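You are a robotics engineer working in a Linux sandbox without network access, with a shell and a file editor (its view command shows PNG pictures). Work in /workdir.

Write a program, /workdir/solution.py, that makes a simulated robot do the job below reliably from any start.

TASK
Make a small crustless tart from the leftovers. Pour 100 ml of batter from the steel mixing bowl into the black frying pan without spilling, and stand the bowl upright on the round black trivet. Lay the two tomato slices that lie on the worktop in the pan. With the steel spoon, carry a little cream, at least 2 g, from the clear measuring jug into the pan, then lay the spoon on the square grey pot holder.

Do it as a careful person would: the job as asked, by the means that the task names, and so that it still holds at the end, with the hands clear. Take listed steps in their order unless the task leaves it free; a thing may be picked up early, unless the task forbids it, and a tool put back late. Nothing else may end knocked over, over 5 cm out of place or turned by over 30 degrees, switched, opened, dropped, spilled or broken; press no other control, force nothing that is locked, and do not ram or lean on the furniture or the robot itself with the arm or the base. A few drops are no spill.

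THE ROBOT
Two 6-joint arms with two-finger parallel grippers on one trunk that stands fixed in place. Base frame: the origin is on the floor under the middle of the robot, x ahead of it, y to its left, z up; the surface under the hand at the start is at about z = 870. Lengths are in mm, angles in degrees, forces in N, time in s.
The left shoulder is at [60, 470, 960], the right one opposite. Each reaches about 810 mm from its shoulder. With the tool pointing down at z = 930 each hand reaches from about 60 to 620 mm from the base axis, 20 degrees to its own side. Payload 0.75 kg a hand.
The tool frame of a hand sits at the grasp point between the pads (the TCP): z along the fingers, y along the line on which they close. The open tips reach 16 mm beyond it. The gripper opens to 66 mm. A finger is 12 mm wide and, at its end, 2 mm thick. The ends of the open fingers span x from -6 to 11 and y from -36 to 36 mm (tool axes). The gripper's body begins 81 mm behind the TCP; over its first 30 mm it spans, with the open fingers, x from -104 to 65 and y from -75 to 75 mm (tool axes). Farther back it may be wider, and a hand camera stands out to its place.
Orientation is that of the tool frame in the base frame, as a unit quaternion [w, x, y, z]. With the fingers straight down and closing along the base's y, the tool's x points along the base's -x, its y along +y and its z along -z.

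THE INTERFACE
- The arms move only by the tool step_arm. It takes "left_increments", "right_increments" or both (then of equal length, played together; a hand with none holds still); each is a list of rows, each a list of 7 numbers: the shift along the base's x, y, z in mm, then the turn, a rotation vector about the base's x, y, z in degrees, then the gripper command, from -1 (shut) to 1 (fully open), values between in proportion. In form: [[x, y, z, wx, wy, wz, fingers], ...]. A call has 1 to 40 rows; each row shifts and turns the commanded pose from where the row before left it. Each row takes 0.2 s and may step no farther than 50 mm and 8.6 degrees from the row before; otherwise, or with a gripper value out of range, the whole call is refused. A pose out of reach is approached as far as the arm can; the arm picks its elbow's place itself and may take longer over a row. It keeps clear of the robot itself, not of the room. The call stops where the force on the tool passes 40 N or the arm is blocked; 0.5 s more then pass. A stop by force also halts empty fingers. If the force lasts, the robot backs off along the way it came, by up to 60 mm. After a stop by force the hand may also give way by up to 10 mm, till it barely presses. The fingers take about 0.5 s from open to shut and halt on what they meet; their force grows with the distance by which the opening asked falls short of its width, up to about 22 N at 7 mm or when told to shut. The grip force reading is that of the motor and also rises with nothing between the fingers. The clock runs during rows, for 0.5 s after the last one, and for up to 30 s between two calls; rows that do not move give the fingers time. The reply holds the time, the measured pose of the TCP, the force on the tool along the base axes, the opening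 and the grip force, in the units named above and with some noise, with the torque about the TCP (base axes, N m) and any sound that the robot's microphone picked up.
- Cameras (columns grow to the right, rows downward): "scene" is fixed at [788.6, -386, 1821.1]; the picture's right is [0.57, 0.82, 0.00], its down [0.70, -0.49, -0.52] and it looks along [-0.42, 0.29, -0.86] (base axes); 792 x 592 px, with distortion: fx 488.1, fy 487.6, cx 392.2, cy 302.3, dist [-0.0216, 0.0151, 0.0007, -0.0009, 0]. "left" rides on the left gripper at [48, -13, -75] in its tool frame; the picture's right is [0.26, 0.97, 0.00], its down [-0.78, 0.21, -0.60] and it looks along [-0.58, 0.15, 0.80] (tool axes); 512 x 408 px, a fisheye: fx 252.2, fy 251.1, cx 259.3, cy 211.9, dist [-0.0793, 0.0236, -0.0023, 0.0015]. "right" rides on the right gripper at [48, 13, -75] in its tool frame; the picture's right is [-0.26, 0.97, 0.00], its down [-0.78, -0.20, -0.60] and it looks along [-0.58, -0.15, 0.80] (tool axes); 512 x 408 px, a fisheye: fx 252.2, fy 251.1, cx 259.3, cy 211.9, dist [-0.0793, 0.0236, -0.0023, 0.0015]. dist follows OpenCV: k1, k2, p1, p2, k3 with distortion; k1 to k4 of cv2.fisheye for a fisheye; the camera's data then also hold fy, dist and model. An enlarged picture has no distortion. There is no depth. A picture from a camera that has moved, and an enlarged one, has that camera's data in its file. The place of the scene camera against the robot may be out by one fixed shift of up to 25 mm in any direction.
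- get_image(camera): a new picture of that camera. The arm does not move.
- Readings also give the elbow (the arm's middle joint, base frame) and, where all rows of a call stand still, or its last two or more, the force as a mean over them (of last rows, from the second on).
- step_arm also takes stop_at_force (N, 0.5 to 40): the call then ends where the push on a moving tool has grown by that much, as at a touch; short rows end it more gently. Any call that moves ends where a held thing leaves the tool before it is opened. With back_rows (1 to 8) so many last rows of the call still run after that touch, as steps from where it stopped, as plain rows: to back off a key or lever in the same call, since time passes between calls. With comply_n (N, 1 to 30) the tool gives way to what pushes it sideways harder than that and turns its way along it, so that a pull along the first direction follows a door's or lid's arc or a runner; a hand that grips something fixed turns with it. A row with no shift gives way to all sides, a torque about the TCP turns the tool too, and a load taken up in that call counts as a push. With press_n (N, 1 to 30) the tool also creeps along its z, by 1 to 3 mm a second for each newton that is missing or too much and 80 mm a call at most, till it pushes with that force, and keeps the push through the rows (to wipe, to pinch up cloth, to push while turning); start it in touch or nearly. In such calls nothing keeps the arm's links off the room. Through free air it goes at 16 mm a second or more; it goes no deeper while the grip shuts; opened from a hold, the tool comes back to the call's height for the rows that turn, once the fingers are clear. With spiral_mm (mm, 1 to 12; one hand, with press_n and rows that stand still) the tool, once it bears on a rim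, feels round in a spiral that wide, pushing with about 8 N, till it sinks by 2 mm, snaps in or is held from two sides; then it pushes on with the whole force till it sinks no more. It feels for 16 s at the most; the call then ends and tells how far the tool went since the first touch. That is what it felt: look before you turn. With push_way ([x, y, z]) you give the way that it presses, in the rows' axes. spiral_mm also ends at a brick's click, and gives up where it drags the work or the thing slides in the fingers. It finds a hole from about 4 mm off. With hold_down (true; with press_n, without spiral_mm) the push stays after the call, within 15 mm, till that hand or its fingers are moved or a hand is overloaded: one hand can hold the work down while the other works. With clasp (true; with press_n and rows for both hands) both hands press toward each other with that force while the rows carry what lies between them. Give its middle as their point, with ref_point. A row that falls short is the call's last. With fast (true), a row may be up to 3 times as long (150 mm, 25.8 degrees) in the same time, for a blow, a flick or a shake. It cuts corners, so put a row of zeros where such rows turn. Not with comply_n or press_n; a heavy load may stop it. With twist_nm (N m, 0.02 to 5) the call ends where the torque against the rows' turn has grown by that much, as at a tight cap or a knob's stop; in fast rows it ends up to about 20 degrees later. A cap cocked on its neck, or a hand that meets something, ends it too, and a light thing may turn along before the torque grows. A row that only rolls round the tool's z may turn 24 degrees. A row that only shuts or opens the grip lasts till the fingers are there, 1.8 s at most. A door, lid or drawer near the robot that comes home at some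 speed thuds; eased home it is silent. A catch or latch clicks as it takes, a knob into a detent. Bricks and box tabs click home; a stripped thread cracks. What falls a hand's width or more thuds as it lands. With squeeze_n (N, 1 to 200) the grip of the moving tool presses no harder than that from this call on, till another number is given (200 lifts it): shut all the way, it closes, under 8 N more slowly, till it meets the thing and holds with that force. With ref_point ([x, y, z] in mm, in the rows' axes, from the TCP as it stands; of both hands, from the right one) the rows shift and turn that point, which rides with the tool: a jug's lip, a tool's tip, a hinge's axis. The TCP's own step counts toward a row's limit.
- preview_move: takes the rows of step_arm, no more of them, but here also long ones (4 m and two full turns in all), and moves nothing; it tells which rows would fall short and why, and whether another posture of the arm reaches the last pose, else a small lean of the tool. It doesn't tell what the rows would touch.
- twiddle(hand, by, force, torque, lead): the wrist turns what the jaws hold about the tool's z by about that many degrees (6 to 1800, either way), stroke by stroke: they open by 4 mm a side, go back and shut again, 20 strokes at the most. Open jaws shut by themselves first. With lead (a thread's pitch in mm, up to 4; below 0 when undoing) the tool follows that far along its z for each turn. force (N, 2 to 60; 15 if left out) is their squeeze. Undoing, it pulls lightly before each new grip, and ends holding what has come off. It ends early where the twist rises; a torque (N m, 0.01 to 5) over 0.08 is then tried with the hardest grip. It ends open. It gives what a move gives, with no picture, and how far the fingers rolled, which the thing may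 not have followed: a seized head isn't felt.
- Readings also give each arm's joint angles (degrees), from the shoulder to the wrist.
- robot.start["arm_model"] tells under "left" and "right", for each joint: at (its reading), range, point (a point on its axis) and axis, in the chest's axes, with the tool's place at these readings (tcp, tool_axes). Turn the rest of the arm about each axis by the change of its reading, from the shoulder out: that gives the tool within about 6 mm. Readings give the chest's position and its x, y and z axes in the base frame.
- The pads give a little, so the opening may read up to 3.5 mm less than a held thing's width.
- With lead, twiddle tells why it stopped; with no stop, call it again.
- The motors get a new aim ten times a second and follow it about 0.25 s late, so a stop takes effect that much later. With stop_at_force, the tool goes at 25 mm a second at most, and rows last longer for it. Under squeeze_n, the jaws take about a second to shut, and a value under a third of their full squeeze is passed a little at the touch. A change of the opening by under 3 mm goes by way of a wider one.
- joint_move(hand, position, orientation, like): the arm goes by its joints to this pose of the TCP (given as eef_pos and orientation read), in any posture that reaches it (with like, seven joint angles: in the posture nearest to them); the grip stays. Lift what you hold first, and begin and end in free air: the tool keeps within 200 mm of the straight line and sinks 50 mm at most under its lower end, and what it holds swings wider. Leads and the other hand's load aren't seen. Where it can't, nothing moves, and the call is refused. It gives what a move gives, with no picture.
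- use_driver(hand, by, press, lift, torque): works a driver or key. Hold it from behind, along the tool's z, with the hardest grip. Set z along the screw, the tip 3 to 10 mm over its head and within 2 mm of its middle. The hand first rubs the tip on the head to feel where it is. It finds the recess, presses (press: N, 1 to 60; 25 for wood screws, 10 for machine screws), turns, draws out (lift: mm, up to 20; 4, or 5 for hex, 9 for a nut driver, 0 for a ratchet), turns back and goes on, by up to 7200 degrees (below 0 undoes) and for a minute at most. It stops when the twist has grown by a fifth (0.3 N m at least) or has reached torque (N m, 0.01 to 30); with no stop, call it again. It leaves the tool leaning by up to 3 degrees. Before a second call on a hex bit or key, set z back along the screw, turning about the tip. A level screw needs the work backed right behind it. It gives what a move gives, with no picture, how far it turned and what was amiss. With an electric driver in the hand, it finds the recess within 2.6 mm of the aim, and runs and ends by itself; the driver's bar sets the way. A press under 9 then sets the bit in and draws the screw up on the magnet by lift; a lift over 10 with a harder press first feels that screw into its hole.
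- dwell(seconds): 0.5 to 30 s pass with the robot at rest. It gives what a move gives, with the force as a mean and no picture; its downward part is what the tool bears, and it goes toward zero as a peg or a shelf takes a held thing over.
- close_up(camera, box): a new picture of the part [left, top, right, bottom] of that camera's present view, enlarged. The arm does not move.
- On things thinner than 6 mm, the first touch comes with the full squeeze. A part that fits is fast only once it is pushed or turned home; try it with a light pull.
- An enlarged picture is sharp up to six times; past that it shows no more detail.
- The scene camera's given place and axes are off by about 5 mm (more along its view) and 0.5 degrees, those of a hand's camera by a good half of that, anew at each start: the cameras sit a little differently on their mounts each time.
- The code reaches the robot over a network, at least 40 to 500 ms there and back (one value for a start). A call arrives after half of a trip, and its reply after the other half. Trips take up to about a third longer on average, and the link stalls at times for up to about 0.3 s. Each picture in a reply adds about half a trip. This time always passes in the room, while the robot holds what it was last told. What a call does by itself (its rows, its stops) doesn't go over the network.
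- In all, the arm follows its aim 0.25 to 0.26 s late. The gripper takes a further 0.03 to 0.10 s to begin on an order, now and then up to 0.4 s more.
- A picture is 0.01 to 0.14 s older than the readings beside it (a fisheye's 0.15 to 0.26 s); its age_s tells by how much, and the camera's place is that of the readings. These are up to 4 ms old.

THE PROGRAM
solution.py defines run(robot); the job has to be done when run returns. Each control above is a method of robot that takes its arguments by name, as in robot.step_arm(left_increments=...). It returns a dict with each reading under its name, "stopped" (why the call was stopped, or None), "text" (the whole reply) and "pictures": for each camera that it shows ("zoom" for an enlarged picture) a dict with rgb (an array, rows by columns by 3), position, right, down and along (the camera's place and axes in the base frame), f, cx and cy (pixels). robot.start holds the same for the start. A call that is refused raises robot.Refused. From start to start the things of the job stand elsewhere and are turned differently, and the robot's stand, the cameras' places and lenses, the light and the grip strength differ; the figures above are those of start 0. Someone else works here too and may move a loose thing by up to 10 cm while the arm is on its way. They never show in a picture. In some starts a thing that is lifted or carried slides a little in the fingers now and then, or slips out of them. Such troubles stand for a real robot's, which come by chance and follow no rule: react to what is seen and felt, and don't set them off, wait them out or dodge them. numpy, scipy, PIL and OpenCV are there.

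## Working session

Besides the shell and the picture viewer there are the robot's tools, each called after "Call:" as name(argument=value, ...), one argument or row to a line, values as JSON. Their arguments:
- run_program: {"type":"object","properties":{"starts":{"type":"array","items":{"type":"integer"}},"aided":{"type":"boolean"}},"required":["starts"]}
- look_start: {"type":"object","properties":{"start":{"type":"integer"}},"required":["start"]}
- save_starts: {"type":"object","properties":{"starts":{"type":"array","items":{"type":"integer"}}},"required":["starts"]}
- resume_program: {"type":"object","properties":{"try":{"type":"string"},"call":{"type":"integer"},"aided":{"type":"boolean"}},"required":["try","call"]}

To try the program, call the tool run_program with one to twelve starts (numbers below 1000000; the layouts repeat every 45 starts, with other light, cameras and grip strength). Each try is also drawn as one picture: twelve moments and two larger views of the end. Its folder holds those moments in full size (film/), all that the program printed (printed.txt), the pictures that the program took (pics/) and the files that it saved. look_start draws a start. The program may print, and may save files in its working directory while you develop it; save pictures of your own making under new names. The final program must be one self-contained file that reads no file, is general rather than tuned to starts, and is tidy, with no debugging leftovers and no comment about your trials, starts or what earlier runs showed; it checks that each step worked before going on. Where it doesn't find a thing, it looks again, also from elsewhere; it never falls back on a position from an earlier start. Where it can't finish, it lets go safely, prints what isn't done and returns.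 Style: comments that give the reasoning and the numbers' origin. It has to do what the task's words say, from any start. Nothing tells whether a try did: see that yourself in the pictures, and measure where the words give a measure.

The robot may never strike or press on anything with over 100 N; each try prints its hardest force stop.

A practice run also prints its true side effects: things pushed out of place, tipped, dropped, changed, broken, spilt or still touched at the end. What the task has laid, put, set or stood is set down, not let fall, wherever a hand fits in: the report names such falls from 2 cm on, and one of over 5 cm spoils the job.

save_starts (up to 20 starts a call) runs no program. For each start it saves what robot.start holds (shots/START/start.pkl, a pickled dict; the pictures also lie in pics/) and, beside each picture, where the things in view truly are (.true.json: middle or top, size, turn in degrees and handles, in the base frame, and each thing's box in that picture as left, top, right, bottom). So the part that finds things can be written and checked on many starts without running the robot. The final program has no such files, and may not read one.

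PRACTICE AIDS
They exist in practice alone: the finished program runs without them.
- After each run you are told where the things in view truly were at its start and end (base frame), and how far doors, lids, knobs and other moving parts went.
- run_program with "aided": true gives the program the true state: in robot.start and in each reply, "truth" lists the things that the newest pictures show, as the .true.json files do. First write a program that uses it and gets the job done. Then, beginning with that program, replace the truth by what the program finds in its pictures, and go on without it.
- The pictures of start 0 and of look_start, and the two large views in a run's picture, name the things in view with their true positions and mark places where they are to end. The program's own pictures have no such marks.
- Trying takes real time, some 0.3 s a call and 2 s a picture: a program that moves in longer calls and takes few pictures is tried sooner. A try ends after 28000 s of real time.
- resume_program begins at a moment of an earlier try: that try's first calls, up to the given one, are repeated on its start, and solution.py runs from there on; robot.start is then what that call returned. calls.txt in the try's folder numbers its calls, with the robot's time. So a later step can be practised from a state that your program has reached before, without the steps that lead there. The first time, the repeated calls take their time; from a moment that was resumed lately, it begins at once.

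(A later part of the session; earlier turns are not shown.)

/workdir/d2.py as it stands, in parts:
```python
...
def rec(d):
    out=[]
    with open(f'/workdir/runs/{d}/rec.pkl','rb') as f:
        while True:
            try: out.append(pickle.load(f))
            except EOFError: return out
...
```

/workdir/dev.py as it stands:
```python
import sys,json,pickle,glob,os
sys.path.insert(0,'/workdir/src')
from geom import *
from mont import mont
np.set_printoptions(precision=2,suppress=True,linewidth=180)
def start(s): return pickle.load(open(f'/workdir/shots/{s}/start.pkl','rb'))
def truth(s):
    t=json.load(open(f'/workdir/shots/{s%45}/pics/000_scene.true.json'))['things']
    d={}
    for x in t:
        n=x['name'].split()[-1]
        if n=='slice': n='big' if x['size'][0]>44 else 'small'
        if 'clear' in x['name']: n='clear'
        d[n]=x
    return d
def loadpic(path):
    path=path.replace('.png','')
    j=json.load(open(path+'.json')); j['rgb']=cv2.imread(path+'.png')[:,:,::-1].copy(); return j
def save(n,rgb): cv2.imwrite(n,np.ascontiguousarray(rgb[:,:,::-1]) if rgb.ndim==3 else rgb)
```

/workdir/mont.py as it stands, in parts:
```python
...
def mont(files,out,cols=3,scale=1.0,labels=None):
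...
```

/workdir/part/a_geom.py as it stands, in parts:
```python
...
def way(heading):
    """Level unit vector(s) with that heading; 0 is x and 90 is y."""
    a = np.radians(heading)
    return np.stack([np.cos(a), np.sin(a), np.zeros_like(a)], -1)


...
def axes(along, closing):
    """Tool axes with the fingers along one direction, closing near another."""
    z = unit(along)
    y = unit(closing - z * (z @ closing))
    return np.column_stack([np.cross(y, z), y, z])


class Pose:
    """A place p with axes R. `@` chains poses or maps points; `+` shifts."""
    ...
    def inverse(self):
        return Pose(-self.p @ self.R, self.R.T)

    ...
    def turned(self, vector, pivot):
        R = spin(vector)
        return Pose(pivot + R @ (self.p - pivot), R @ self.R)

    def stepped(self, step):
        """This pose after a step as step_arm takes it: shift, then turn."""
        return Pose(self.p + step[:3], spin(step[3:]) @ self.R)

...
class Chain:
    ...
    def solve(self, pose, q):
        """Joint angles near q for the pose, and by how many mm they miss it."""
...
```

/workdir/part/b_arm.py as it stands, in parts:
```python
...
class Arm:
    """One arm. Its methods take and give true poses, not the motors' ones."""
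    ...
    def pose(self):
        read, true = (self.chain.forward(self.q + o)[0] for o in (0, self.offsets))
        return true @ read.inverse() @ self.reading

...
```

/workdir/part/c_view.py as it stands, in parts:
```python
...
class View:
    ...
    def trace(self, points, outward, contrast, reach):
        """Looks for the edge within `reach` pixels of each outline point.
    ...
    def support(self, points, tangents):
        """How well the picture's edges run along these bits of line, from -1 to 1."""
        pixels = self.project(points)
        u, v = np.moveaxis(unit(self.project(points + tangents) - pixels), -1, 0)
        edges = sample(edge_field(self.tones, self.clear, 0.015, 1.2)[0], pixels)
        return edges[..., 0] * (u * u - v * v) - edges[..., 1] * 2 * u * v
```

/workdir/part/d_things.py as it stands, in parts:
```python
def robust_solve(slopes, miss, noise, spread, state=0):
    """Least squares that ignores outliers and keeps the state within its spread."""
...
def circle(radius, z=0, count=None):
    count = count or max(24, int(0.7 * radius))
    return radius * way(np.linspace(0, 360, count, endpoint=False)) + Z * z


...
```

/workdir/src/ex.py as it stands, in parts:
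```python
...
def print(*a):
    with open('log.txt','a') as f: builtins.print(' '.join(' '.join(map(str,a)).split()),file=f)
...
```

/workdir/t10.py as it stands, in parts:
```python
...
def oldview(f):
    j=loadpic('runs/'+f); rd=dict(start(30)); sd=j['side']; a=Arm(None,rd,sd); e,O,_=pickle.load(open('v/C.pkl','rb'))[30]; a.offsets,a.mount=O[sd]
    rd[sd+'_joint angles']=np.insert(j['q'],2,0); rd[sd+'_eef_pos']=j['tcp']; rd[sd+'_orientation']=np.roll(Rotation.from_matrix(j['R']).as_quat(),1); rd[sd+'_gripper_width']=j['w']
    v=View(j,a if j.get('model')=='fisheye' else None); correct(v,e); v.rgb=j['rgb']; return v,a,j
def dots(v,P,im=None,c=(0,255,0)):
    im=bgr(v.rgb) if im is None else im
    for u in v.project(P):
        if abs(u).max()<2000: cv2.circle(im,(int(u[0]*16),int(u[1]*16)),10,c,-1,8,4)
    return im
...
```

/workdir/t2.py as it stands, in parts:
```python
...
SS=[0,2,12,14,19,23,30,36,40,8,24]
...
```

View /workdir/v/a.png

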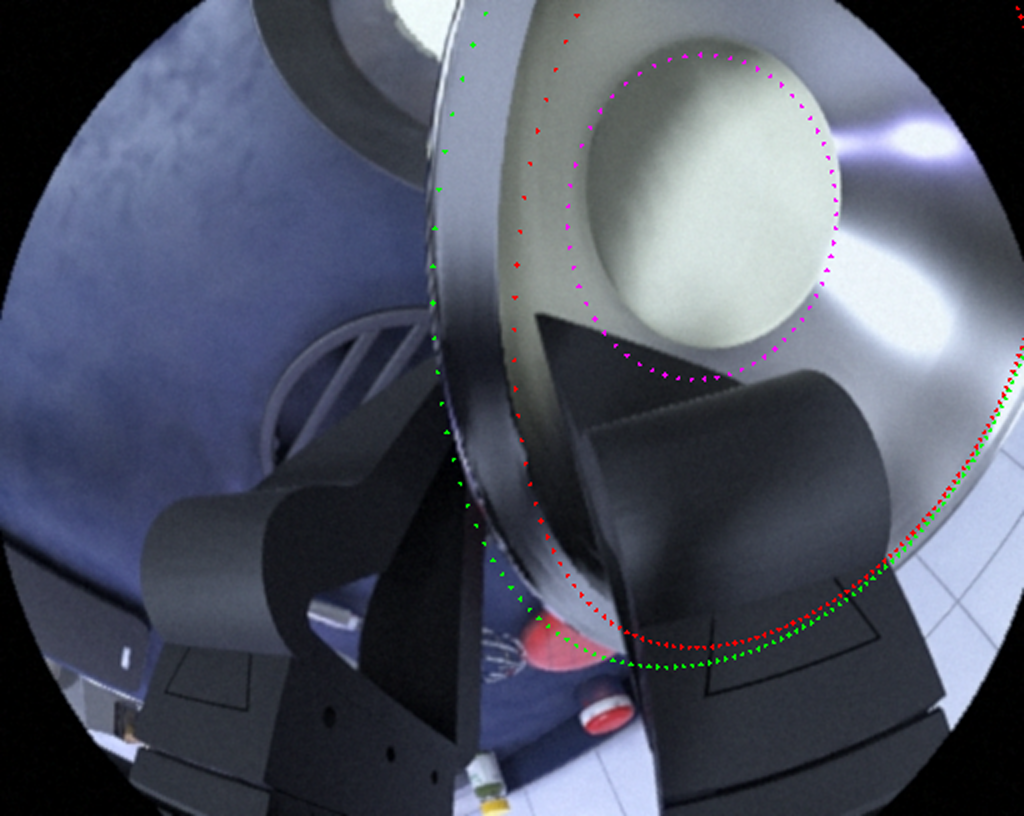

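```bash
cd /workdir; cat > t11.py <<'E'
from t10 import *
FINGER[:]=[0,0,-300]
def gauge(view, pose, radius, FL=((110.4,104.6),(102,104.6)), free=False):
    tool = view.arm.pose
    rays = circle(1, count=120); arc = way(np.r_[np.linspace(-50,30,90), np.linspace(120,240,30)]*SG)
    def outlines(state):
        now = pose.turned(tool.R @ state[3:6], tool.p) + tool.R @ state[:3]
        middle = radius + state[6]
        rise = -(rays @ now.R[2]) / now.R[2, 2]
        pool = (middle / (1 - POOL_FLARE * rise))[:, None] * (rays + np.outer(rise, Z))
        pool += Z * (POOL_HEIGHT + (middle - POOL_RADIUS) / POOL_FLARE)
        return now, now @ np.array([pool, FL[0][0] * arc + Z * FL[0][1], (FL[1][0]+state[7]) * arc + Z * (FL[1][1]+state[8])])
    state, spread = np.zeros(9), np.array([1, 1, 3, 2, 2, 3, 10]+[3 if free else 1e-4]*2)
    for reach,n in ((24,1), (24,1), (12,1), (12,3), (8,3), (5,3), (3,3), (3,3)):
        now, lines = outlines(state)
        moves = np.stack([outlines(state + 0.1 * e)[1] - lines for e in np.eye(9)], -1) / 0.1
        slopes, misses = [], []
        for line, move, out in list(zip(lines, moves, (rays,arc,arc)))[:n]:
            found, miss, gain = view.trace(line, out @ now.R.T, None, reach)
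            slopes.append(np.einsum("ni,nij->nj", gain, move[found]))
            misses.append(miss)
        state += robust_solve(np.vstack(slopes), np.concatenate(misses), reach / 4, spread, state)
    return outlines(state)[0], radius + state[6], state, [((np.abs(m) < 1.2).sum(),np.median(abs(m))) for m in misses], lines.reshape(-1, 3)
if __name__=='__main__':
 for free in (True,False):
  ims=[]
  for k in range(1,8):
    v,a,j=oldview(f'009_start30/r{k}'); l=np.radians(17); z=-Z*np.cos(l)-X*np.sin(l); g=Pose(Z*105+X*104+z*30,axes(z,-X)); SG=-np.sign(g.x[1])
    p,ml,st,on,P=gauge(v,a.pose@g.inverse(),60,free=free)
    if k==1: r0=ml
    print(k,round(ml,2),round(np.pi*(r0**3-ml**3)/3210,1),st,np.array(on).ravel(),'tilt',np.degrees(p.z[:2]),j['truth']['bowl']['tilt'],p@[0,0,52.5]-j['truth']['bowl']['centre']); ims.append(dots(v,P[::2]))
 mont(ims[:6],'v/a.png',3); print(SG)
E
python t11.py
```

```text
1 60.35 0.0 [ 0.42  2.42  0.46 -4.02 -1.25 -4.2   0.35  2.92 -8.92] [97.    0.25 20.    0.5  24.    0.5 ] tilt [-4.   -1.97] 2 [5.77 7.56 1.03]
2 57.39 30.1 [ 0.61  4.12 -3.6  -1.66  2.37 -5.02 -2.61  1.32 -2.78] [107.     0.25  30.     1.    56.     0.25] tilt [-0.21 -1.27] 2 [ 3.83  7.14 -1.23]
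3 54.63 55.6 [ 0.77  2.87 -2.6  -3.19  2.56 -4.48 -5.37 -0.6   0.15] [108.     0.25  14.     1.5   60.     0.25] tilt [-0.92 -2.6 ] 2 [ 3.01  7.72 -0.03]
4 59.74 6.5 [ 0.44  1.33  3.39 -0.89 -3.77 -3.52 -0.26  0.46 -0.96] [31.    0.5  48.    0.88 52.    0.75] tilt [-4.67  2.59] 3 [10.69  0.51 -9.84]
5 59.4 10.0 [ 0.24  1.61  3.56 -0.74 -4.43 -2.69 -0.6   0.65  0.02] [30.    0.75 51.    0.75 52.    0.5 ] tilt [-4.52  3.44] 2 [11.61  1.02 -9.35]
6 56.91 34.8 [ 0.15  0.41  3.51  0.16 -7.25 -2.56 -3.09  0.59  2.38] [22.    1.   40.    1.   42.    0.75] tilt [-6.49  5.93] 1 [ 13.    -2.43 -12.67]
7 57.95 24.7 [ 0.31 -0.16  5.76 -1.95 -5.36 -2.21 -2.05 -0.39 -0.28] [18.    0.75 51.    0.75 49.    0.75] tilt [-6.34  3.33] 2 [ 14.02  -1.94 -12.35]
1 60.94 0.0 [ 0.37  3.08 -1.23 -2.28 -0.42 -3.92  0.94  0.    0.  ] [92.    0.25 26.    0.5  21.    0.5 ] tilt [-2.34 -0.98] 2 [ 5.39  7.3  -0.04]
2 57.04 39.8 [ 0.62  3.18 -1.89 -3.34  1.76 -5.33 -2.96  0.   -0.  ] [106.     0.25  22.     0.75  54.     0.5 ] tilt [-1.66 -2.35] 2 [ 3.94  7.27 -0.38]
3 54.85 60.0 [ 0.55  3.31 -2.76 -2.67  2.42 -4.57 -5.15  0.   -0.  ] [109.     0.25  22.     1.    60.     0.25] tilt [-0.78 -2.07] 2 [ 3.29  7.75 -0.65]
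4 59.72 13.0 [-0.11  1.11  4.86 -1.92 -4.36 -3.62 -0.28  0.   -0.  ] [31.    0.75 42.    1.   50.    0.75] tilt [-5.74  2.07] 3 [11.73  0.54 -9.57]
5 59.59 14.4 [-0.29  1.14  4.98 -1.55 -4.5  -2.59 -0.41  0.   -0.  ] [25.    1.   43.    0.75 49.    0.75] tilt [-5.   2.8] 2 [12.31  0.86 -9.48]
6 57.05 39.8 [ 0.12  0.39  4.5  -1.22 -6.03 -1.89 -2.95  0.   -0.  ] [20.    0.75 51.    0.75 49.    0.75] tilt [-6.15  4.05] 1 [ 13.3   -1.63 -11.4 ]
7 58.33 27.3 [ 0.65 -0.    4.86 -1.13 -5.65 -2.6  -1.67 -0.    0.  ] [17.    1.   42.    0.75 39.    1.  ] tilt [-6.2   4.22] 2 [ 13.31  -1.95 -12.83]
1.0
```

View /workdir/v/a.png

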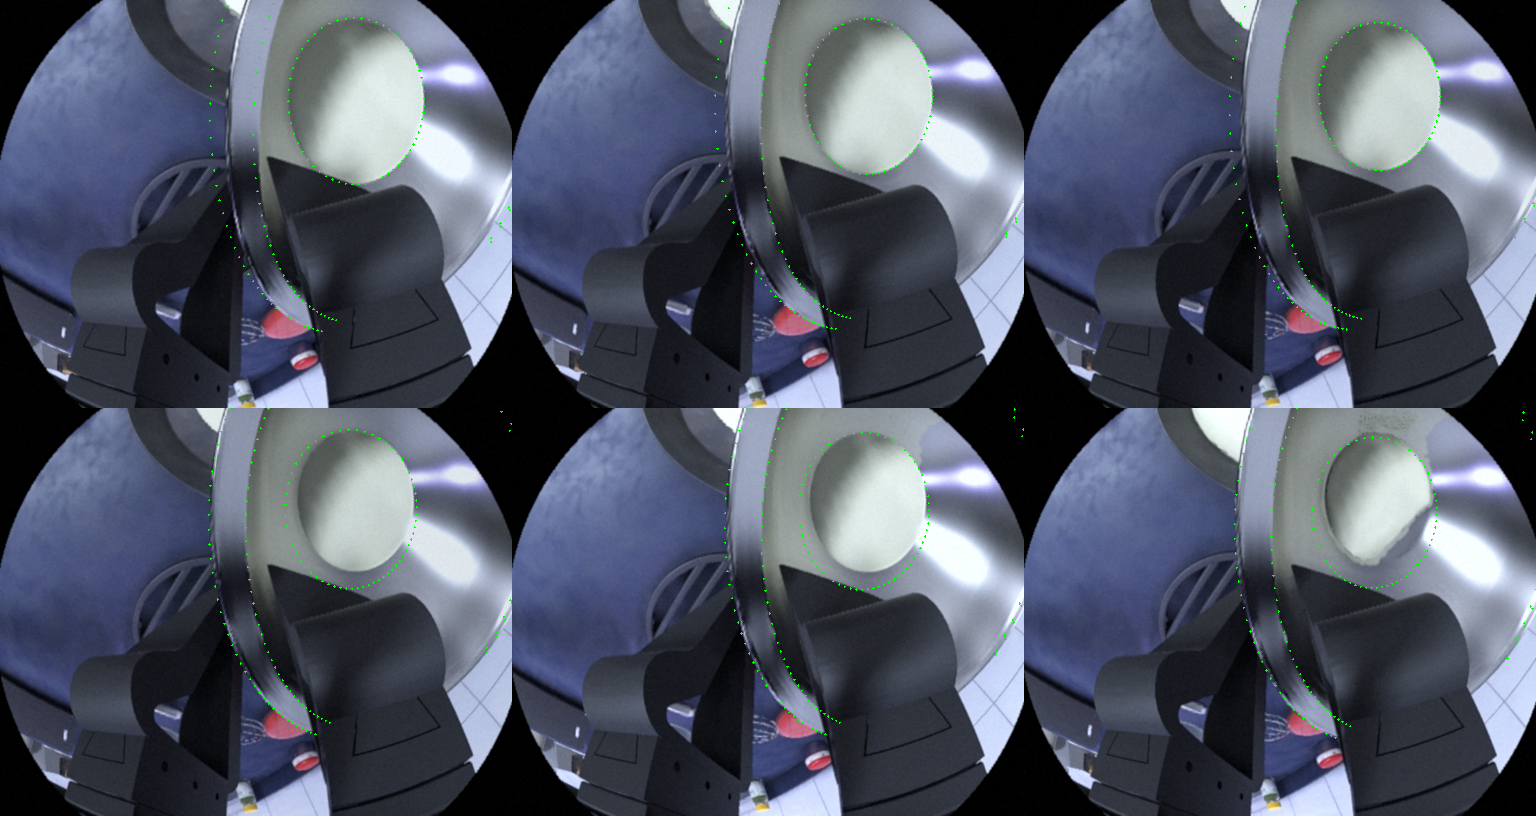

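```bash
cd /workdir; cat pool1.py | head -30; cat > t12.py <<'E'
from t10 import *
FINGER[:]=[0,0,-300]
def fit(view,f,x0,spread,reaches):
    x=np.zeros(len(spread))+x0; spread=np.array(spread,float)
    for reach in reaches:
        L=f(x); A=[];M=[]
        D=[f(x+0.1*e) for e in np.eye(len(x))]
        for i,(line,out) in enumerate(L):
            mv=np.stack([d[i][0]-line for d in D],-1)/0.1
            found,miss,gain=view.trace(line,out,None,reach); A.append(np.einsum('ni,nij->nj',gain,mv[found])); M.append(miss)
        x+=robust_solve(np.vstack(A),np.concatenate(M),reach/4,spread,x)
    return x,[(int((abs(m)<1.2).sum()),np.median(abs(m))) for m in M],np.vstack([l for l,_ in f(x)])
ims=[]
for k in range(1,8):
    v,a,j=oldview(f'009_start30/r{k}'); l=np.radians(17); z=-Z*np.cos(l)-X*np.sin(l); g=Pose(Z*105+X*104+z*30,axes(z,-X)); tool=a.pose; pose=tool@g.inverse()
    arc=way(np.r_[np.linspace(-45,30,90),np.linspace(195,240,20)]); arc2=way(np.linspace(-25,30,70)); rays=circle(1,count=120)
    B=lambda s:pose.turned(tool.R@s[3:6],tool.p)+tool.R@s[:3]
    f=lambda s:[(B(s)@(110.4*arc+Z*104.6),arc@B(s).R.T),(B(s)@((102+s[6])*arc2+Z*(104.6+s[7])),arc2@B(s).R.T)]
    s,q,P=fit(v,f,[0,1,0 if k<4 else 3,-1,-1,-4,0,0],[1,3,6,4,4,6,2,2],(14,14,10,10,6,6,4,3,3,3)); b=B(s)
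    f2=lambda s:[(b@[s[0],s[1],15]+(58+s[2])*rays,rays)]
    s2,q2,P2=fit(v,f2,0,[20,20,20],(30,30,20,10,5,3,3))
    print(k,s,np.ravel(q),'tilt',np.degrees(b.z[:2]),b@[0,0,52.5]-j['truth']['bowl']['centre'],'\n    pool',s2+[0,0,58],np.ravel(q2),'cam',b.inverse()@v.camera.p); ims.append(dots(v,np.vstack([P,P2])[::2]))
mont(ims[:6],'v/a.png',3)
E
python t12.py
```

```text
from pose_true import *
def circ(c,n,r,N=240,da=0):
    a=np.arange(N)*2*np.pi/N+da; u=unit(np.cross(Y,n)); w=np.cross(n,u)
    return c+r*(np.cos(a)[:,None]*u+np.sin(a)[:,None]*w)
def edg(v,lg,c,n,r,rng,pol=0):
    uv=v.project(circ(c,n,r)); nn=unit(v.project(circ(c,n,r,da=0.01))-uv)[:,::-1]*[1,-1]
    nn*=np.sign(((v.project(circ(c,n,r+1))-uv)*nn).sum(1))[:,None]
    o=np.arange(-rng-1,rng+1.01,0.25); U=uv[:,None]+nn[:,None]*o[None,:,None]
    s=samp(lg,U); d=s[:,8:]-s[:,:-8]
    g=np.linalg.norm(d,axis=2) if pol==0 else pol*d[...,0]
    i=g.argmax(1); good=(i>0)&(i<g.shape[1]-1)&(g.max(1)>0.03)&(s[...,0].min(1)>1)
    return U[np.arange(len(uv)),i+4][good]
def res(v,uv,c,n,r):
    d=v.ray(uv); P=v.p+d*(((c-v.p)@n)/(d@n))[:,None]; return np.linalg.norm(P-c,axis=1)-r
ims=[]
for f in ['008_start30/s0','009_start30/s0']+[f'009_start30/w{k}s' for k in range(6)]+['008_start30/s1','008_start30/s3']+[f'009_start30/h{k}' for k in range(1,6)]:
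    j=loadpic('runs/'+f); v=View(j); lg=feat(v.rgb,1.0); c=np.array(j['truth']['bowl']['centre'])+[0,8,52]
    x=np.r_[c,0,0]
    held='h' in f[12:] or f[-2:] in('s1','s3')
    for rng in (30,15,6,3):
        n=unit([x[3],x[4],1]); e=edg(v,lg,x[:3],n,110,rng,-1)
        o=least_squares(lambda x:np.r_[res(v,e,x[:3],unit([x[3],x[4],1]),110),x[3:]*(10 if held else 1e4)],x,loss='cauchy',f_scale=rng/10); x=o.x
    n=unit([x[3],x[4],1])
    best=[]
    for dep in np.arange(80,104,1.):
        rr=np.arange(46,72,0.25); U=np.stack([v.project(circ(x[:3]-n*dep,Z,r)) for r in rr],1); s=samp(lg,U)
        g=np.minimum(np.linalg.norm(s[:,4:]-s[:,:-4],axis=2),0.1).sum(0); best.append((g.max(),dep,rr[g.argmax()+2]))
    _,dep,r=max(best); y=np.array([dep,r,0.]); side=unit(np.cross(Z,c-v.p))
    C=lambda y:x[:3]-n*y[0]+side*y[2]
    for rng in (5,3,2):
1 [ 0.07  1.94 -3.59  3.96  2.98 -2.55  0.93 -3.59] [55.    0.25 48.    0.5 ] tilt [4.08 2.33] [ 2.25  3.91 -8.22] 
    pool [-7.98 -0.33 73.47] [34.   0.5] cam [108.15 -53.48 145.44]
2 [ 0.09  2.23 -1.65  0.19  0.81 -4.19  0.89 -2.76] [49.   0.5 50.   0.5] tilt [-0.31  0.96] [ 5.42  3.87 -6.78] 
    pool [-5.25 -1.9  59.22] [108.     0.25] cam [103.86 -50.45 150.18]
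3 [ 0.08  3.55 -2.14 -1.54  0.5  -3.13  0.98 -2.68] [55.    0.38 55.    0.5 ] tilt [-1.4  -0.35] [ 6.95  5.54 -3.11] 
    pool [ 2.33 -5.32 54.38] [107.     0.25] cam [103.47 -50.14 150.05]
4 [ 0.1   2.04  0.16  0.33  0.31 -4.79  0.81 -2.26] [55.   0.5 50.   0.5] tilt [-1.09  1.62] [ 5.98  2.58 -8.6 ] 
    pool [-4.85 -4.54 53.89] [107.     0.25] cam [103.86 -49.56 152.69]
5 [ 0.06  1.95  1.29 -0.06 -0.79 -3.27  0.68 -2.27] [54.    0.5  57.    0.25] tilt [-1.42  2.11] [ 8.05  2.66 -8.29] 
    pool [-0.81 -0.7  59.84] [30.  1.] cam [105.2  -48.39 154.38]
6 [ 0.07  3.08 -0.63 -2.56 -0.68 -3.45  0.74 -2.91] [55.    0.5  53.    0.38] tilt [-3.07  0.23] [ 8.38  3.71 -3.82] 
    pool [11.89 -3.3  54.46] [19.  1.] cam [102.17 -48.66 152.6 ]
7 [ 0.09  1.49 -0.47  0.18  0.23 -4.45  0.47 -2.35] [54.    0.25 50.    0.5 ] tilt [-1.31  2.38] [ 6.84  1.57 -9.75] 
    pool [ 0.43  3.77 56.84] [21.    0.75] cam [103.02 -49.64 152.17]
```

View /workdir/v/a.png

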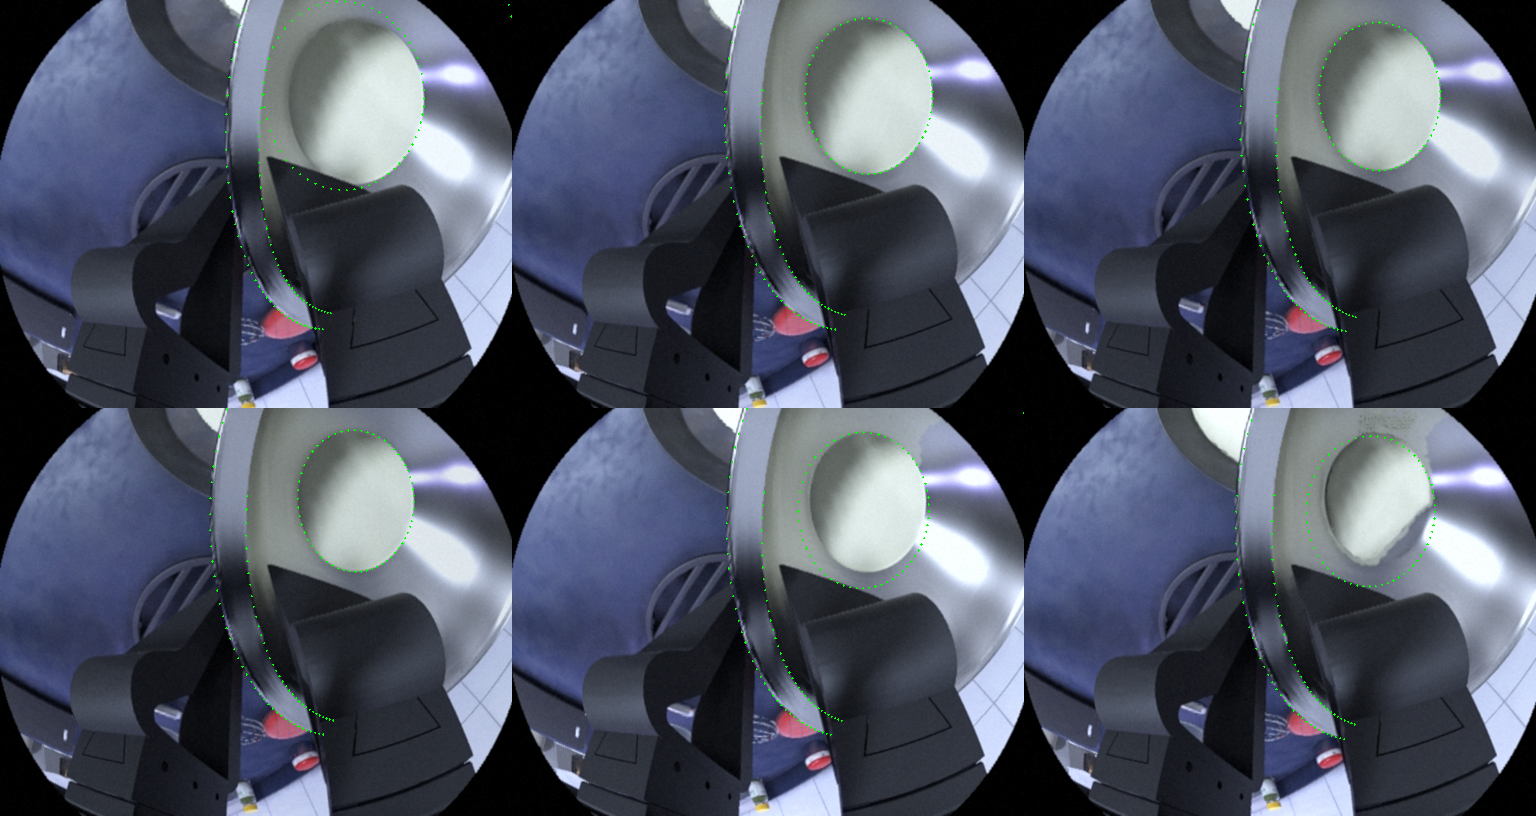

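```bash
cd /workdir; cat > t11.py <<'E'
from t10 import *
FINGER[:]=[0,0,-300]
def gauge(view, pose, free=False):
    tool = view.arm.pose
    rays = circle(1, count=80); arc = way(np.r_[np.linspace(-42,28,70), np.linspace(195,240,10)]); arc2=way(np.linspace(-25,28,80))
    def pool_of(now,middle):
        rise = -(rays @ now.R[2]) / now.R[2, 2]
        middle=np.asarray(middle)[...,None,None]
        return now@(middle / (1 - POOL_FLARE * rise)[:, None] * (rays + np.outer(rise, Z)) + Z * (POOL_HEIGHT + (middle - POOL_RADIUS) / POOL_FLARE))
    def outlines(state):
        now = pose.turned(tool.R @ state[3:6], tool.p) + tool.R @ state[:3]
        return now, np.array([pool_of(now,60+state[6]), now@(110.4 * arc + Z * 104.6), now@((102.8+state[7]) * arc2 + Z * (102.1+state[8]))])
    state, spread = np.zeros(9), np.array([1, 2, 6, 4, 4, 6, 20]+[2 if free else 1e-4]*2)
    g=np.mgrid[-20:21:2,-20:21:2,46:72:1.].reshape(3,-1).T; c0=pose@[0,0,16]
    P=c0+(g*[1,1,0])[:,None]+g[:,2,None,None]*rays[::3]; sc=view.support(P,np.cross(Z,rays[::3])).mean(1); b=g[sc.argmax()]
    seen=c0+b*[1,1,0]+b[2]*rays@pose.R.T*[1,1,0]
    for i,reach in enumerate((14,14,10,8,5,3,3,3)):
        now, lines = outlines(state)
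        moves = np.stack([outlines(state + 0.1 * e)[1] - lines for e in np.eye(9)], -1) / 0.1
        slopes, misses = [], []
        for n,(line, move, out) in enumerate(zip(lines, moves, (rays,arc,arc2))):
            if n==0 and i<2:
                found, miss, gain = view.trace(seen, out @ now.R.T, None, 4); miss=miss+(gain*(seen-line)[found]).sum(1)
            else: found, miss, gain = view.trace(line, out @ now.R.T, None, reach if n else min(reach,5))
            slopes.append(np.einsum("ni,nij->nj", gain, move[found]))
            misses.append(miss)
        state += robust_solve(np.vstack(slopes), np.concatenate(misses), reach / 4, spread, state)
    return outlines(state)[0], 60 + state[6], np.r_[state,b,sc.max()], [((np.abs(m) < 1.2).sum(),np.median(abs(m))) for m in misses], lines.reshape(-1, 3)
if __name__=='__main__':
 for free in (True,False):
  ims=[]
  for k in range(1,8):
    v,a,j=oldview(f'009_start30/r{k}'); l=np.radians(17); z=-Z*np.cos(l)-X*np.sin(l); g=Pose(Z*105+X*104+z*30,axes(z,-X))
    p,ml,st,on,P=gauge(v,a.pose@g.inverse(),free=free)
    if k==1: r0=ml
    print(k,round(ml,2),round(np.pi*(r0**3-ml**3)/3210,1),st,np.array(on).ravel()[::2],'tilt',np.degrees(p.z[:2]),p@[0,0,52.5]-j['truth']['bowl']['centre']); ims.append(dots(v,P[::2]))
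 mont(ims[:6],'v/a.png',3)
E
python t11.py
```

```text
1 61.22 0.0 [ 0.17  4.16 -4.37  0.41  3.6  -2.97  1.22  0.53 -1.34  0.    8.   64.    0.76] [62. 44. 55.] tilt [ 2.58 -0.9 ] [ 3.25  7.51 -0.97]
2 57.39 39.6 [ 0.2   4.14 -3.76 -1.56  2.95 -5.15 -2.61  0.55 -0.9  -4.   10.   59.    0.76] [70. 43. 59.] tilt [ 0.28 -1.46] [ 3.53  7.2  -1.18]
3 55.06 61.3 [ 0.19  4.48 -4.97 -0.8   3.33 -4.4  -4.94  0.64 -0.98 -6.    8.   56.    0.72] [72. 43. 60.] tilt [ 0.98 -0.97] [ 3.02  7.65 -1.23]
4 52.86 80.1 [ 0.19  4.81 -2.86 -2.23  3.28 -6.02 -7.14  0.66 -0.96 -8.   10.   53.    0.78] [71. 45. 52.] tilt [-0.33 -1.87] [ 3.57  7.22 -0.51]
5 52.87 80.0 [ 0.21  4.65 -2.89 -1.63  3.29 -5.13 -7.13  0.65 -0.86 -6.   10.   53.    0.73] [69. 42. 62.] tilt [ 0.57 -1.03] [ 3.66  7.79 -0.79]
6 48.22 114.9 [  0.27   4.79  -5.57  -0.98   4.4   -5.89 -11.78   0.81  -1.18 -12.    10.    47.     0.63] [53. 35. 55.] tilt [ 1.33 -0.67] [ 1.1   7.58 -1.03]
7 47.0 123.0 [  0.31   5.16  -5.25  -1.99   4.9   -6.69 -13.     0.72  -0.96 -12.    12.    46.     0.6 ] [45. 42. 51.] tilt [ 0.79 -1.47] [ 1.88  8.04 -0.33]
1 61.2 0.0 [ 0.18  3.75 -3.5  -0.36  3.08 -3.12  1.2   0.    0.    0.    8.   64.    0.76] [63. 24. 55.] tilt [ 1.71 -1.27] [ 3.57  7.53 -0.67]
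2 57.25 40.7 [ 0.01  3.75 -2.99 -2.24  2.8  -5.31 -2.75  0.    0.   -4.   10.   59.    0.76] [72. 20. 58.] tilt [-0.23 -1.94] [ 3.63  7.23 -0.91]
3 55.0 61.5 [ 0.06  3.99 -4.03 -1.55  3.06 -4.54 -5.    0.    0.   -6.    8.   56.    0.72] [72. 22. 58.] tilt [ 0.34 -1.45] [ 3.18  7.64 -1.05]
4 52.77 80.5 [-0.07  4.34 -1.94 -2.91  3.03 -6.27 -7.23  0.    0.   -8.   10.   53.    0.78] [71. 24. 52.] tilt [-0.95 -2.29] [ 3.68  7.18 -0.41]
5 52.81 80.2 [ 0.04  4.16 -1.96 -2.35  3.12 -5.28 -7.19  0.    0.   -6.   10.   53.    0.73] [69. 20. 60.] tilt [ 0.02 -1.53] [ 3.77  7.77 -0.63]
6 48.22 114.6 [  0.2    3.94  -4.    -1.98   4.67  -5.68 -11.78   0.     0.   -12.    10.    47.     0.63] [54. 19. 55.] tilt [ 1.08 -1.69] [ 1.26  7.52 -1.09]
7 47.01 122.6 [  0.01   4.17  -3.17  -2.84   4.56  -6.06 -12.99   0.    -0.   -12.    12.    46.     0.6 ] [40. 21. 53.] tilt [ 0.2  -2.13] [ 3.18  7.24 -1.2 ]
```

```bash
cd /workdir
cat > t13.py <<'E'
from t2 import *
np.set_printoptions(precision=2)
def lags(run,side):
    R=rec(run); rd=dict(R[0][2]); a=Arm(None,rd,side); c=a.reading; out=[]; qc=a.q
    for n,kw,r in R[1:]:
        q0=a.q; rd.update(r); rows=kw.get(side+'_increments')
        if n=='joint_move' and kw['hand']==side: break
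        if rows is None: continue
        Q=[qc]
        for row in rows: c=c.stepped(np.array(row[:6])); Q.append(a.chain.solve(c,Q[-1])[0])
        qc=Q[-1]; qr=a.chain.solve(a.reading,a.q)[0]
        out.append((len(rows),qc-qr,Q[-1]-Q[max(0,len(Q)-5)],qr,a.q-q0))
    return out
if __name__=='__main__':
  for s in SS[:7]:
    for side in('right','left'):
        o=lags(f'041_start{s}',side); M=[x for x in o if x[0]>1]; E=np.array([x[1] for x in M]); D=np.array([x[2] for x in M]); t=''
        for j in range(6):
            k=abs(D[:,j])>2; A=np.c_[np.sign(D[k,j]),np.ones(k.sum())]; b=np.linalg.lstsq(A,E[k,j],rcond=None)[0]; t+=f' | {b[0]:.2f} {b[1]:5.2f} ~{np.std(E[k,j]-A@b):.2f}'
        print(s,side[0],t,'creep',abs(np.array([x[4] for x in o if x[0]==1])).mean(0))
E
python t13.py
```

```text
0 r  | 0.10  0.60 ~0.26 | 0.63 -0.41 ~0.50 | 0.20  0.63 ~0.64 | 0.13 -0.91 ~0.42 | 0.48 -0.79 ~0.70 | 0.29  0.53 ~0.45 creep [0.1  0.04 0.08 0.11 0.09 0.15]
0 l  | 0.03  0.65 ~0.36 | 0.63 -0.40 ~0.49 | 0.11  0.44 ~0.75 | 0.09 -0.86 ~0.55 | 0.48 -0.57 ~0.73 | 0.35  0.57 ~0.37 creep [0.07 0.09 0.13 0.09 0.07 0.08]
2 r  | 0.28  0.77 ~0.25 | 0.50 -0.53 ~0.57 | 0.07  0.74 ~0.74 | 0.34 -1.10 ~0.28 | 0.45 -0.81 ~0.81 | 0.50  0.77 ~0.40 creep [0.08 0.09 0.16 0.11 0.09 0.16]
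2 l  | 0.10  0.60 ~0.39 | 0.64 -0.39 ~0.49 | 0.20  0.49 ~0.73 | -0.08 -0.81 ~0.64 | 0.51 -0.66 ~0.66 | 0.29  0.52 ~0.39 creep [0.09 0.09 0.15 0.13 0.12 0.12]
12 r  | 0.14  0.72 ~0.33 | 0.66 -0.48 ~0.69 | 0.13  0.92 ~0.88 | 0.16 -0.98 ~0.26 | 0.27 -0.99 ~1.04 | 0.60  0.64 ~0.42 creep [0.09 0.08 0.15 0.09 0.12 0.08]
12 l  | 0.06  0.55 ~0.46 | 0.55 -0.20 ~0.64 | -0.02  0.54 ~0.95 | -0.06 -0.75 ~0.55 | 0.50 -0.76 ~0.81 | 0.45  0.50 ~0.47 creep [0.07 0.1  0.13 0.1  0.05 0.12]
14 r  | 0.10  0.86 ~0.35 | 0.64 -0.31 ~0.56 | 0.30  0.87 ~0.69 | 0.27 -1.28 ~0.53 | 0.36 -1.25 ~0.84 | 0.45  0.78 ~0.61 creep [0.08 0.13 0.17 0.06 0.09 0.09]
14 l  | 0.14  0.31 ~0.37 | 0.88 -0.44 ~0.51 | 0.46  0.41 ~0.61 | -0.02 -0.59 ~0.59 | 0.32 -0.44 ~0.60 | 0.31  0.35 ~0.35 creep [0.09 0.06 0.1  0.1  0.08 0.16]
19 r  | 0.16  0.74 ~0.32 | 0.59 -0.50 ~0.60 | 0.05  0.66 ~0.83 | 0.20 -1.20 ~0.31 | 0.40 -0.79 ~0.93 | 0.37  0.64 ~0.45 creep [0.12 0.11 0.15 0.11 0.12 0.15]
19 l  | 0.10  0.51 ~0.32 | 0.67 -0.32 ~0.46 | 0.17  0.61 ~0.70 | 0.04 -0.81 ~0.48 | 0.54 -0.82 ~0.68 | 0.42  0.43 ~0.47 creep [0.12 0.07 0.12 0.13 0.13 0.16]
23 r  | 0.32  0.59 ~0.43 | 0.77 -0.47 ~0.40 | 0.34  0.91 ~0.54 | 0.28 -1.00 ~0.35 | 0.42 -0.94 ~0.81 | 0.61  0.76 ~0.51 creep [0.13 0.09 0.15 0.09 0.06 0.12]
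23 l  | 0.09  0.77 ~0.42 | 0.61 -0.35 ~0.67 | 0.14  0.78 ~1.03 | 0.05 -0.93 ~0.65 | 0.54 -0.89 ~0.98 | 0.23  0.62 ~0.45 creep [0.07 0.09 0.13 0.07 0.06 0.08]
30 r  | 0.06  0.52 ~0.23 | 0.72 -0.50 ~0.56 | 0.26  0.78 ~0.74 | 0.24 -0.84 ~0.32 | 0.36 -1.01 ~0.70 | 0.35  0.35 ~0.50 creep [0.11 0.13 0.12 0.08 0.06 0.15]
30 l  | 0.11  0.54 ~0.41 | 0.69 -0.37 ~0.52 | 0.16  0.78 ~0.70 | -0.00 -0.81 ~0.54 | 0.45 -0.88 ~0.78 | 0.40  0.48 ~0.41 creep [0.12 0.09 0.12 0.09 0.11 0.16]
```

```bash
cd /workdir; cat > t14.py <<'E'
from t13 import *
np.set_printoptions(precision=1)
for x in lags('041_start0','right'):
    if x[0]>1: print(x[0],'err',x[1].round(2).tolist(),'dir',x[2],'q',x[3])
print(rec('041_start0')[4][2]['text'][:900])
E
python t14.py
```

```text
12 err [0.68, -0.67, 1.25, -0.97, -1.26, 0.23] dir [ 10.2 -14.4  17.7   0.   -6.8 -19.7] q [ 89.3 -25.4 103.1   1.   93.1  -0.3]
8 err [0.53, 0.58, -0.0, -1.1, -1.29, 0.95] dir [-19.2  11.4 -11.4  -0.5  -2.6   0.6] q [44.5 -1.5 78.9  1.1 88.3 -1. ]
8 err [0.68, -0.51, 1.18, -1.23, -2.78, 0.31] dir [  0.4  13.5 -13.6  -0.7  -5.2 -29.5] q [ 44.3  26.   50.6   1.2  80.5 -60.3]
18 err [0.11, -1.03, -1.32, 0.17, 0.94, 0.21] dir [ 0.1 -0.3  0.2 -0.2  0.7 26.8] q [44.9 25.9 52.9 -0.1 82.7 59.7]
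9 err [0.12, -1.04, 0.24, -0.57, 0.47, 0.32] dir [ 17.8  -7.5   9.1 -14.4   4.1  -6.1] q [ 84.4   9.   74.5 -32.1  90.5  45.8]
8 err [0.75, -1.14, 1.16, -1.44, -1.19, 1.12] dir [-22.2 -16.3   9.3  16.1  -7.5 -22.9] q [ 39.3 -22.5  92.    1.4  76.7  -1.2]
6 err [0.53, 0.03, -0.12, -0.68, -0.89, -0.25] dir [-22.3  21.1 -13.   20.1  12.9 -27.9] q [  5.1   9.   72.8  32.3  96.8 -42.8]
9 err [1.12, -1.07, 1.02, -1.25, -0.51, 1.02] dir [  4.6  -9.9   8.1 -14.5   2.7  19.2] q [ 13.9 -12.6  90.3   1.2 102.9  -1.1]
3 err [0.72, 0.86, 0.47, -0.75, -0.81, 1.0] dir [ 10.    5.4   2.8   0.  -18.3  30. ] q [24.3 -9.1 93.7  0.8 84.9 28.9]
9 err [0.86, 0.82, -0.61, -1.0, -0.44, 0.53] dir [ 15.6   6.4  -4.5  -0.3   0.7 -13.1] q [59.1  3.6 85.3  1.  86.4 -0.6]
9 err [0.19, -0.85, 1.68, -0.24, -2.58, -0.57] dir [-11.9   5.8  -9.5   5.4  -0.7 -25.9] q [ 23.3  22.   55.1  17.4  86.7 -77.7]
12 err [0.56, 0.63, -1.33, -1.31, -0.33, 1.09] dir [ 6.3  2.9 -1.4 -5.9 -6.  26. ] q [41.5 29.8 52.3  1.3 68.9 -1.1]
9 err [0.86, -1.26, 0.86, -1.65, -0.39, 1.12] dir [ 13.  -17.2  15.4  -0.7   1.4   0.8] q [69.2 -8.9 88.3  1.7 71.4 -1.2]
time: 8.4
left_eef_pos: [59.4, 219.6, 1121.2]
left_orientation: [0.051, 0.702, 0.707, -0.061]
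left_contact_force: [0.9, -9.6, 7.2]
left_moment: [0.32, -0.02, 0.05]
left_gripper_width: 66.1
left_finger_force: 0.0
left_joint angles: [89.4, -25.3, 0.0, 103.5, 0.9, 92.9, 0.0]
left_elbow: [59.1, 545.0, 1256.9]
right_eef_pos: [338.1, -191.4, 1132.9]
right_orientation: [0.112, -0.384, 0.915, 0.055]
right_contact_force: [-8.8, -8.5, -8.3]
right_moment: [-0.35, 0.29, -0.03]
right_gripper_width: 3.6
right_finger_force: 0.1
right_joint angles: [44.5, -1.5, 0.0, 79.0, 1.1, 88.3, -1.0]
right_elbow: [97.0, -433.9, 1260.9]
right joints allow a turn about the tool's z of: [170.0, -170.0]
chest position: [-0.2, -0.1, 960.0]
chest axes: [[1.0, 0.0, 0.0], [0.0, 1.0, 0.0], [0.0, 0.0, 1.0]]
```

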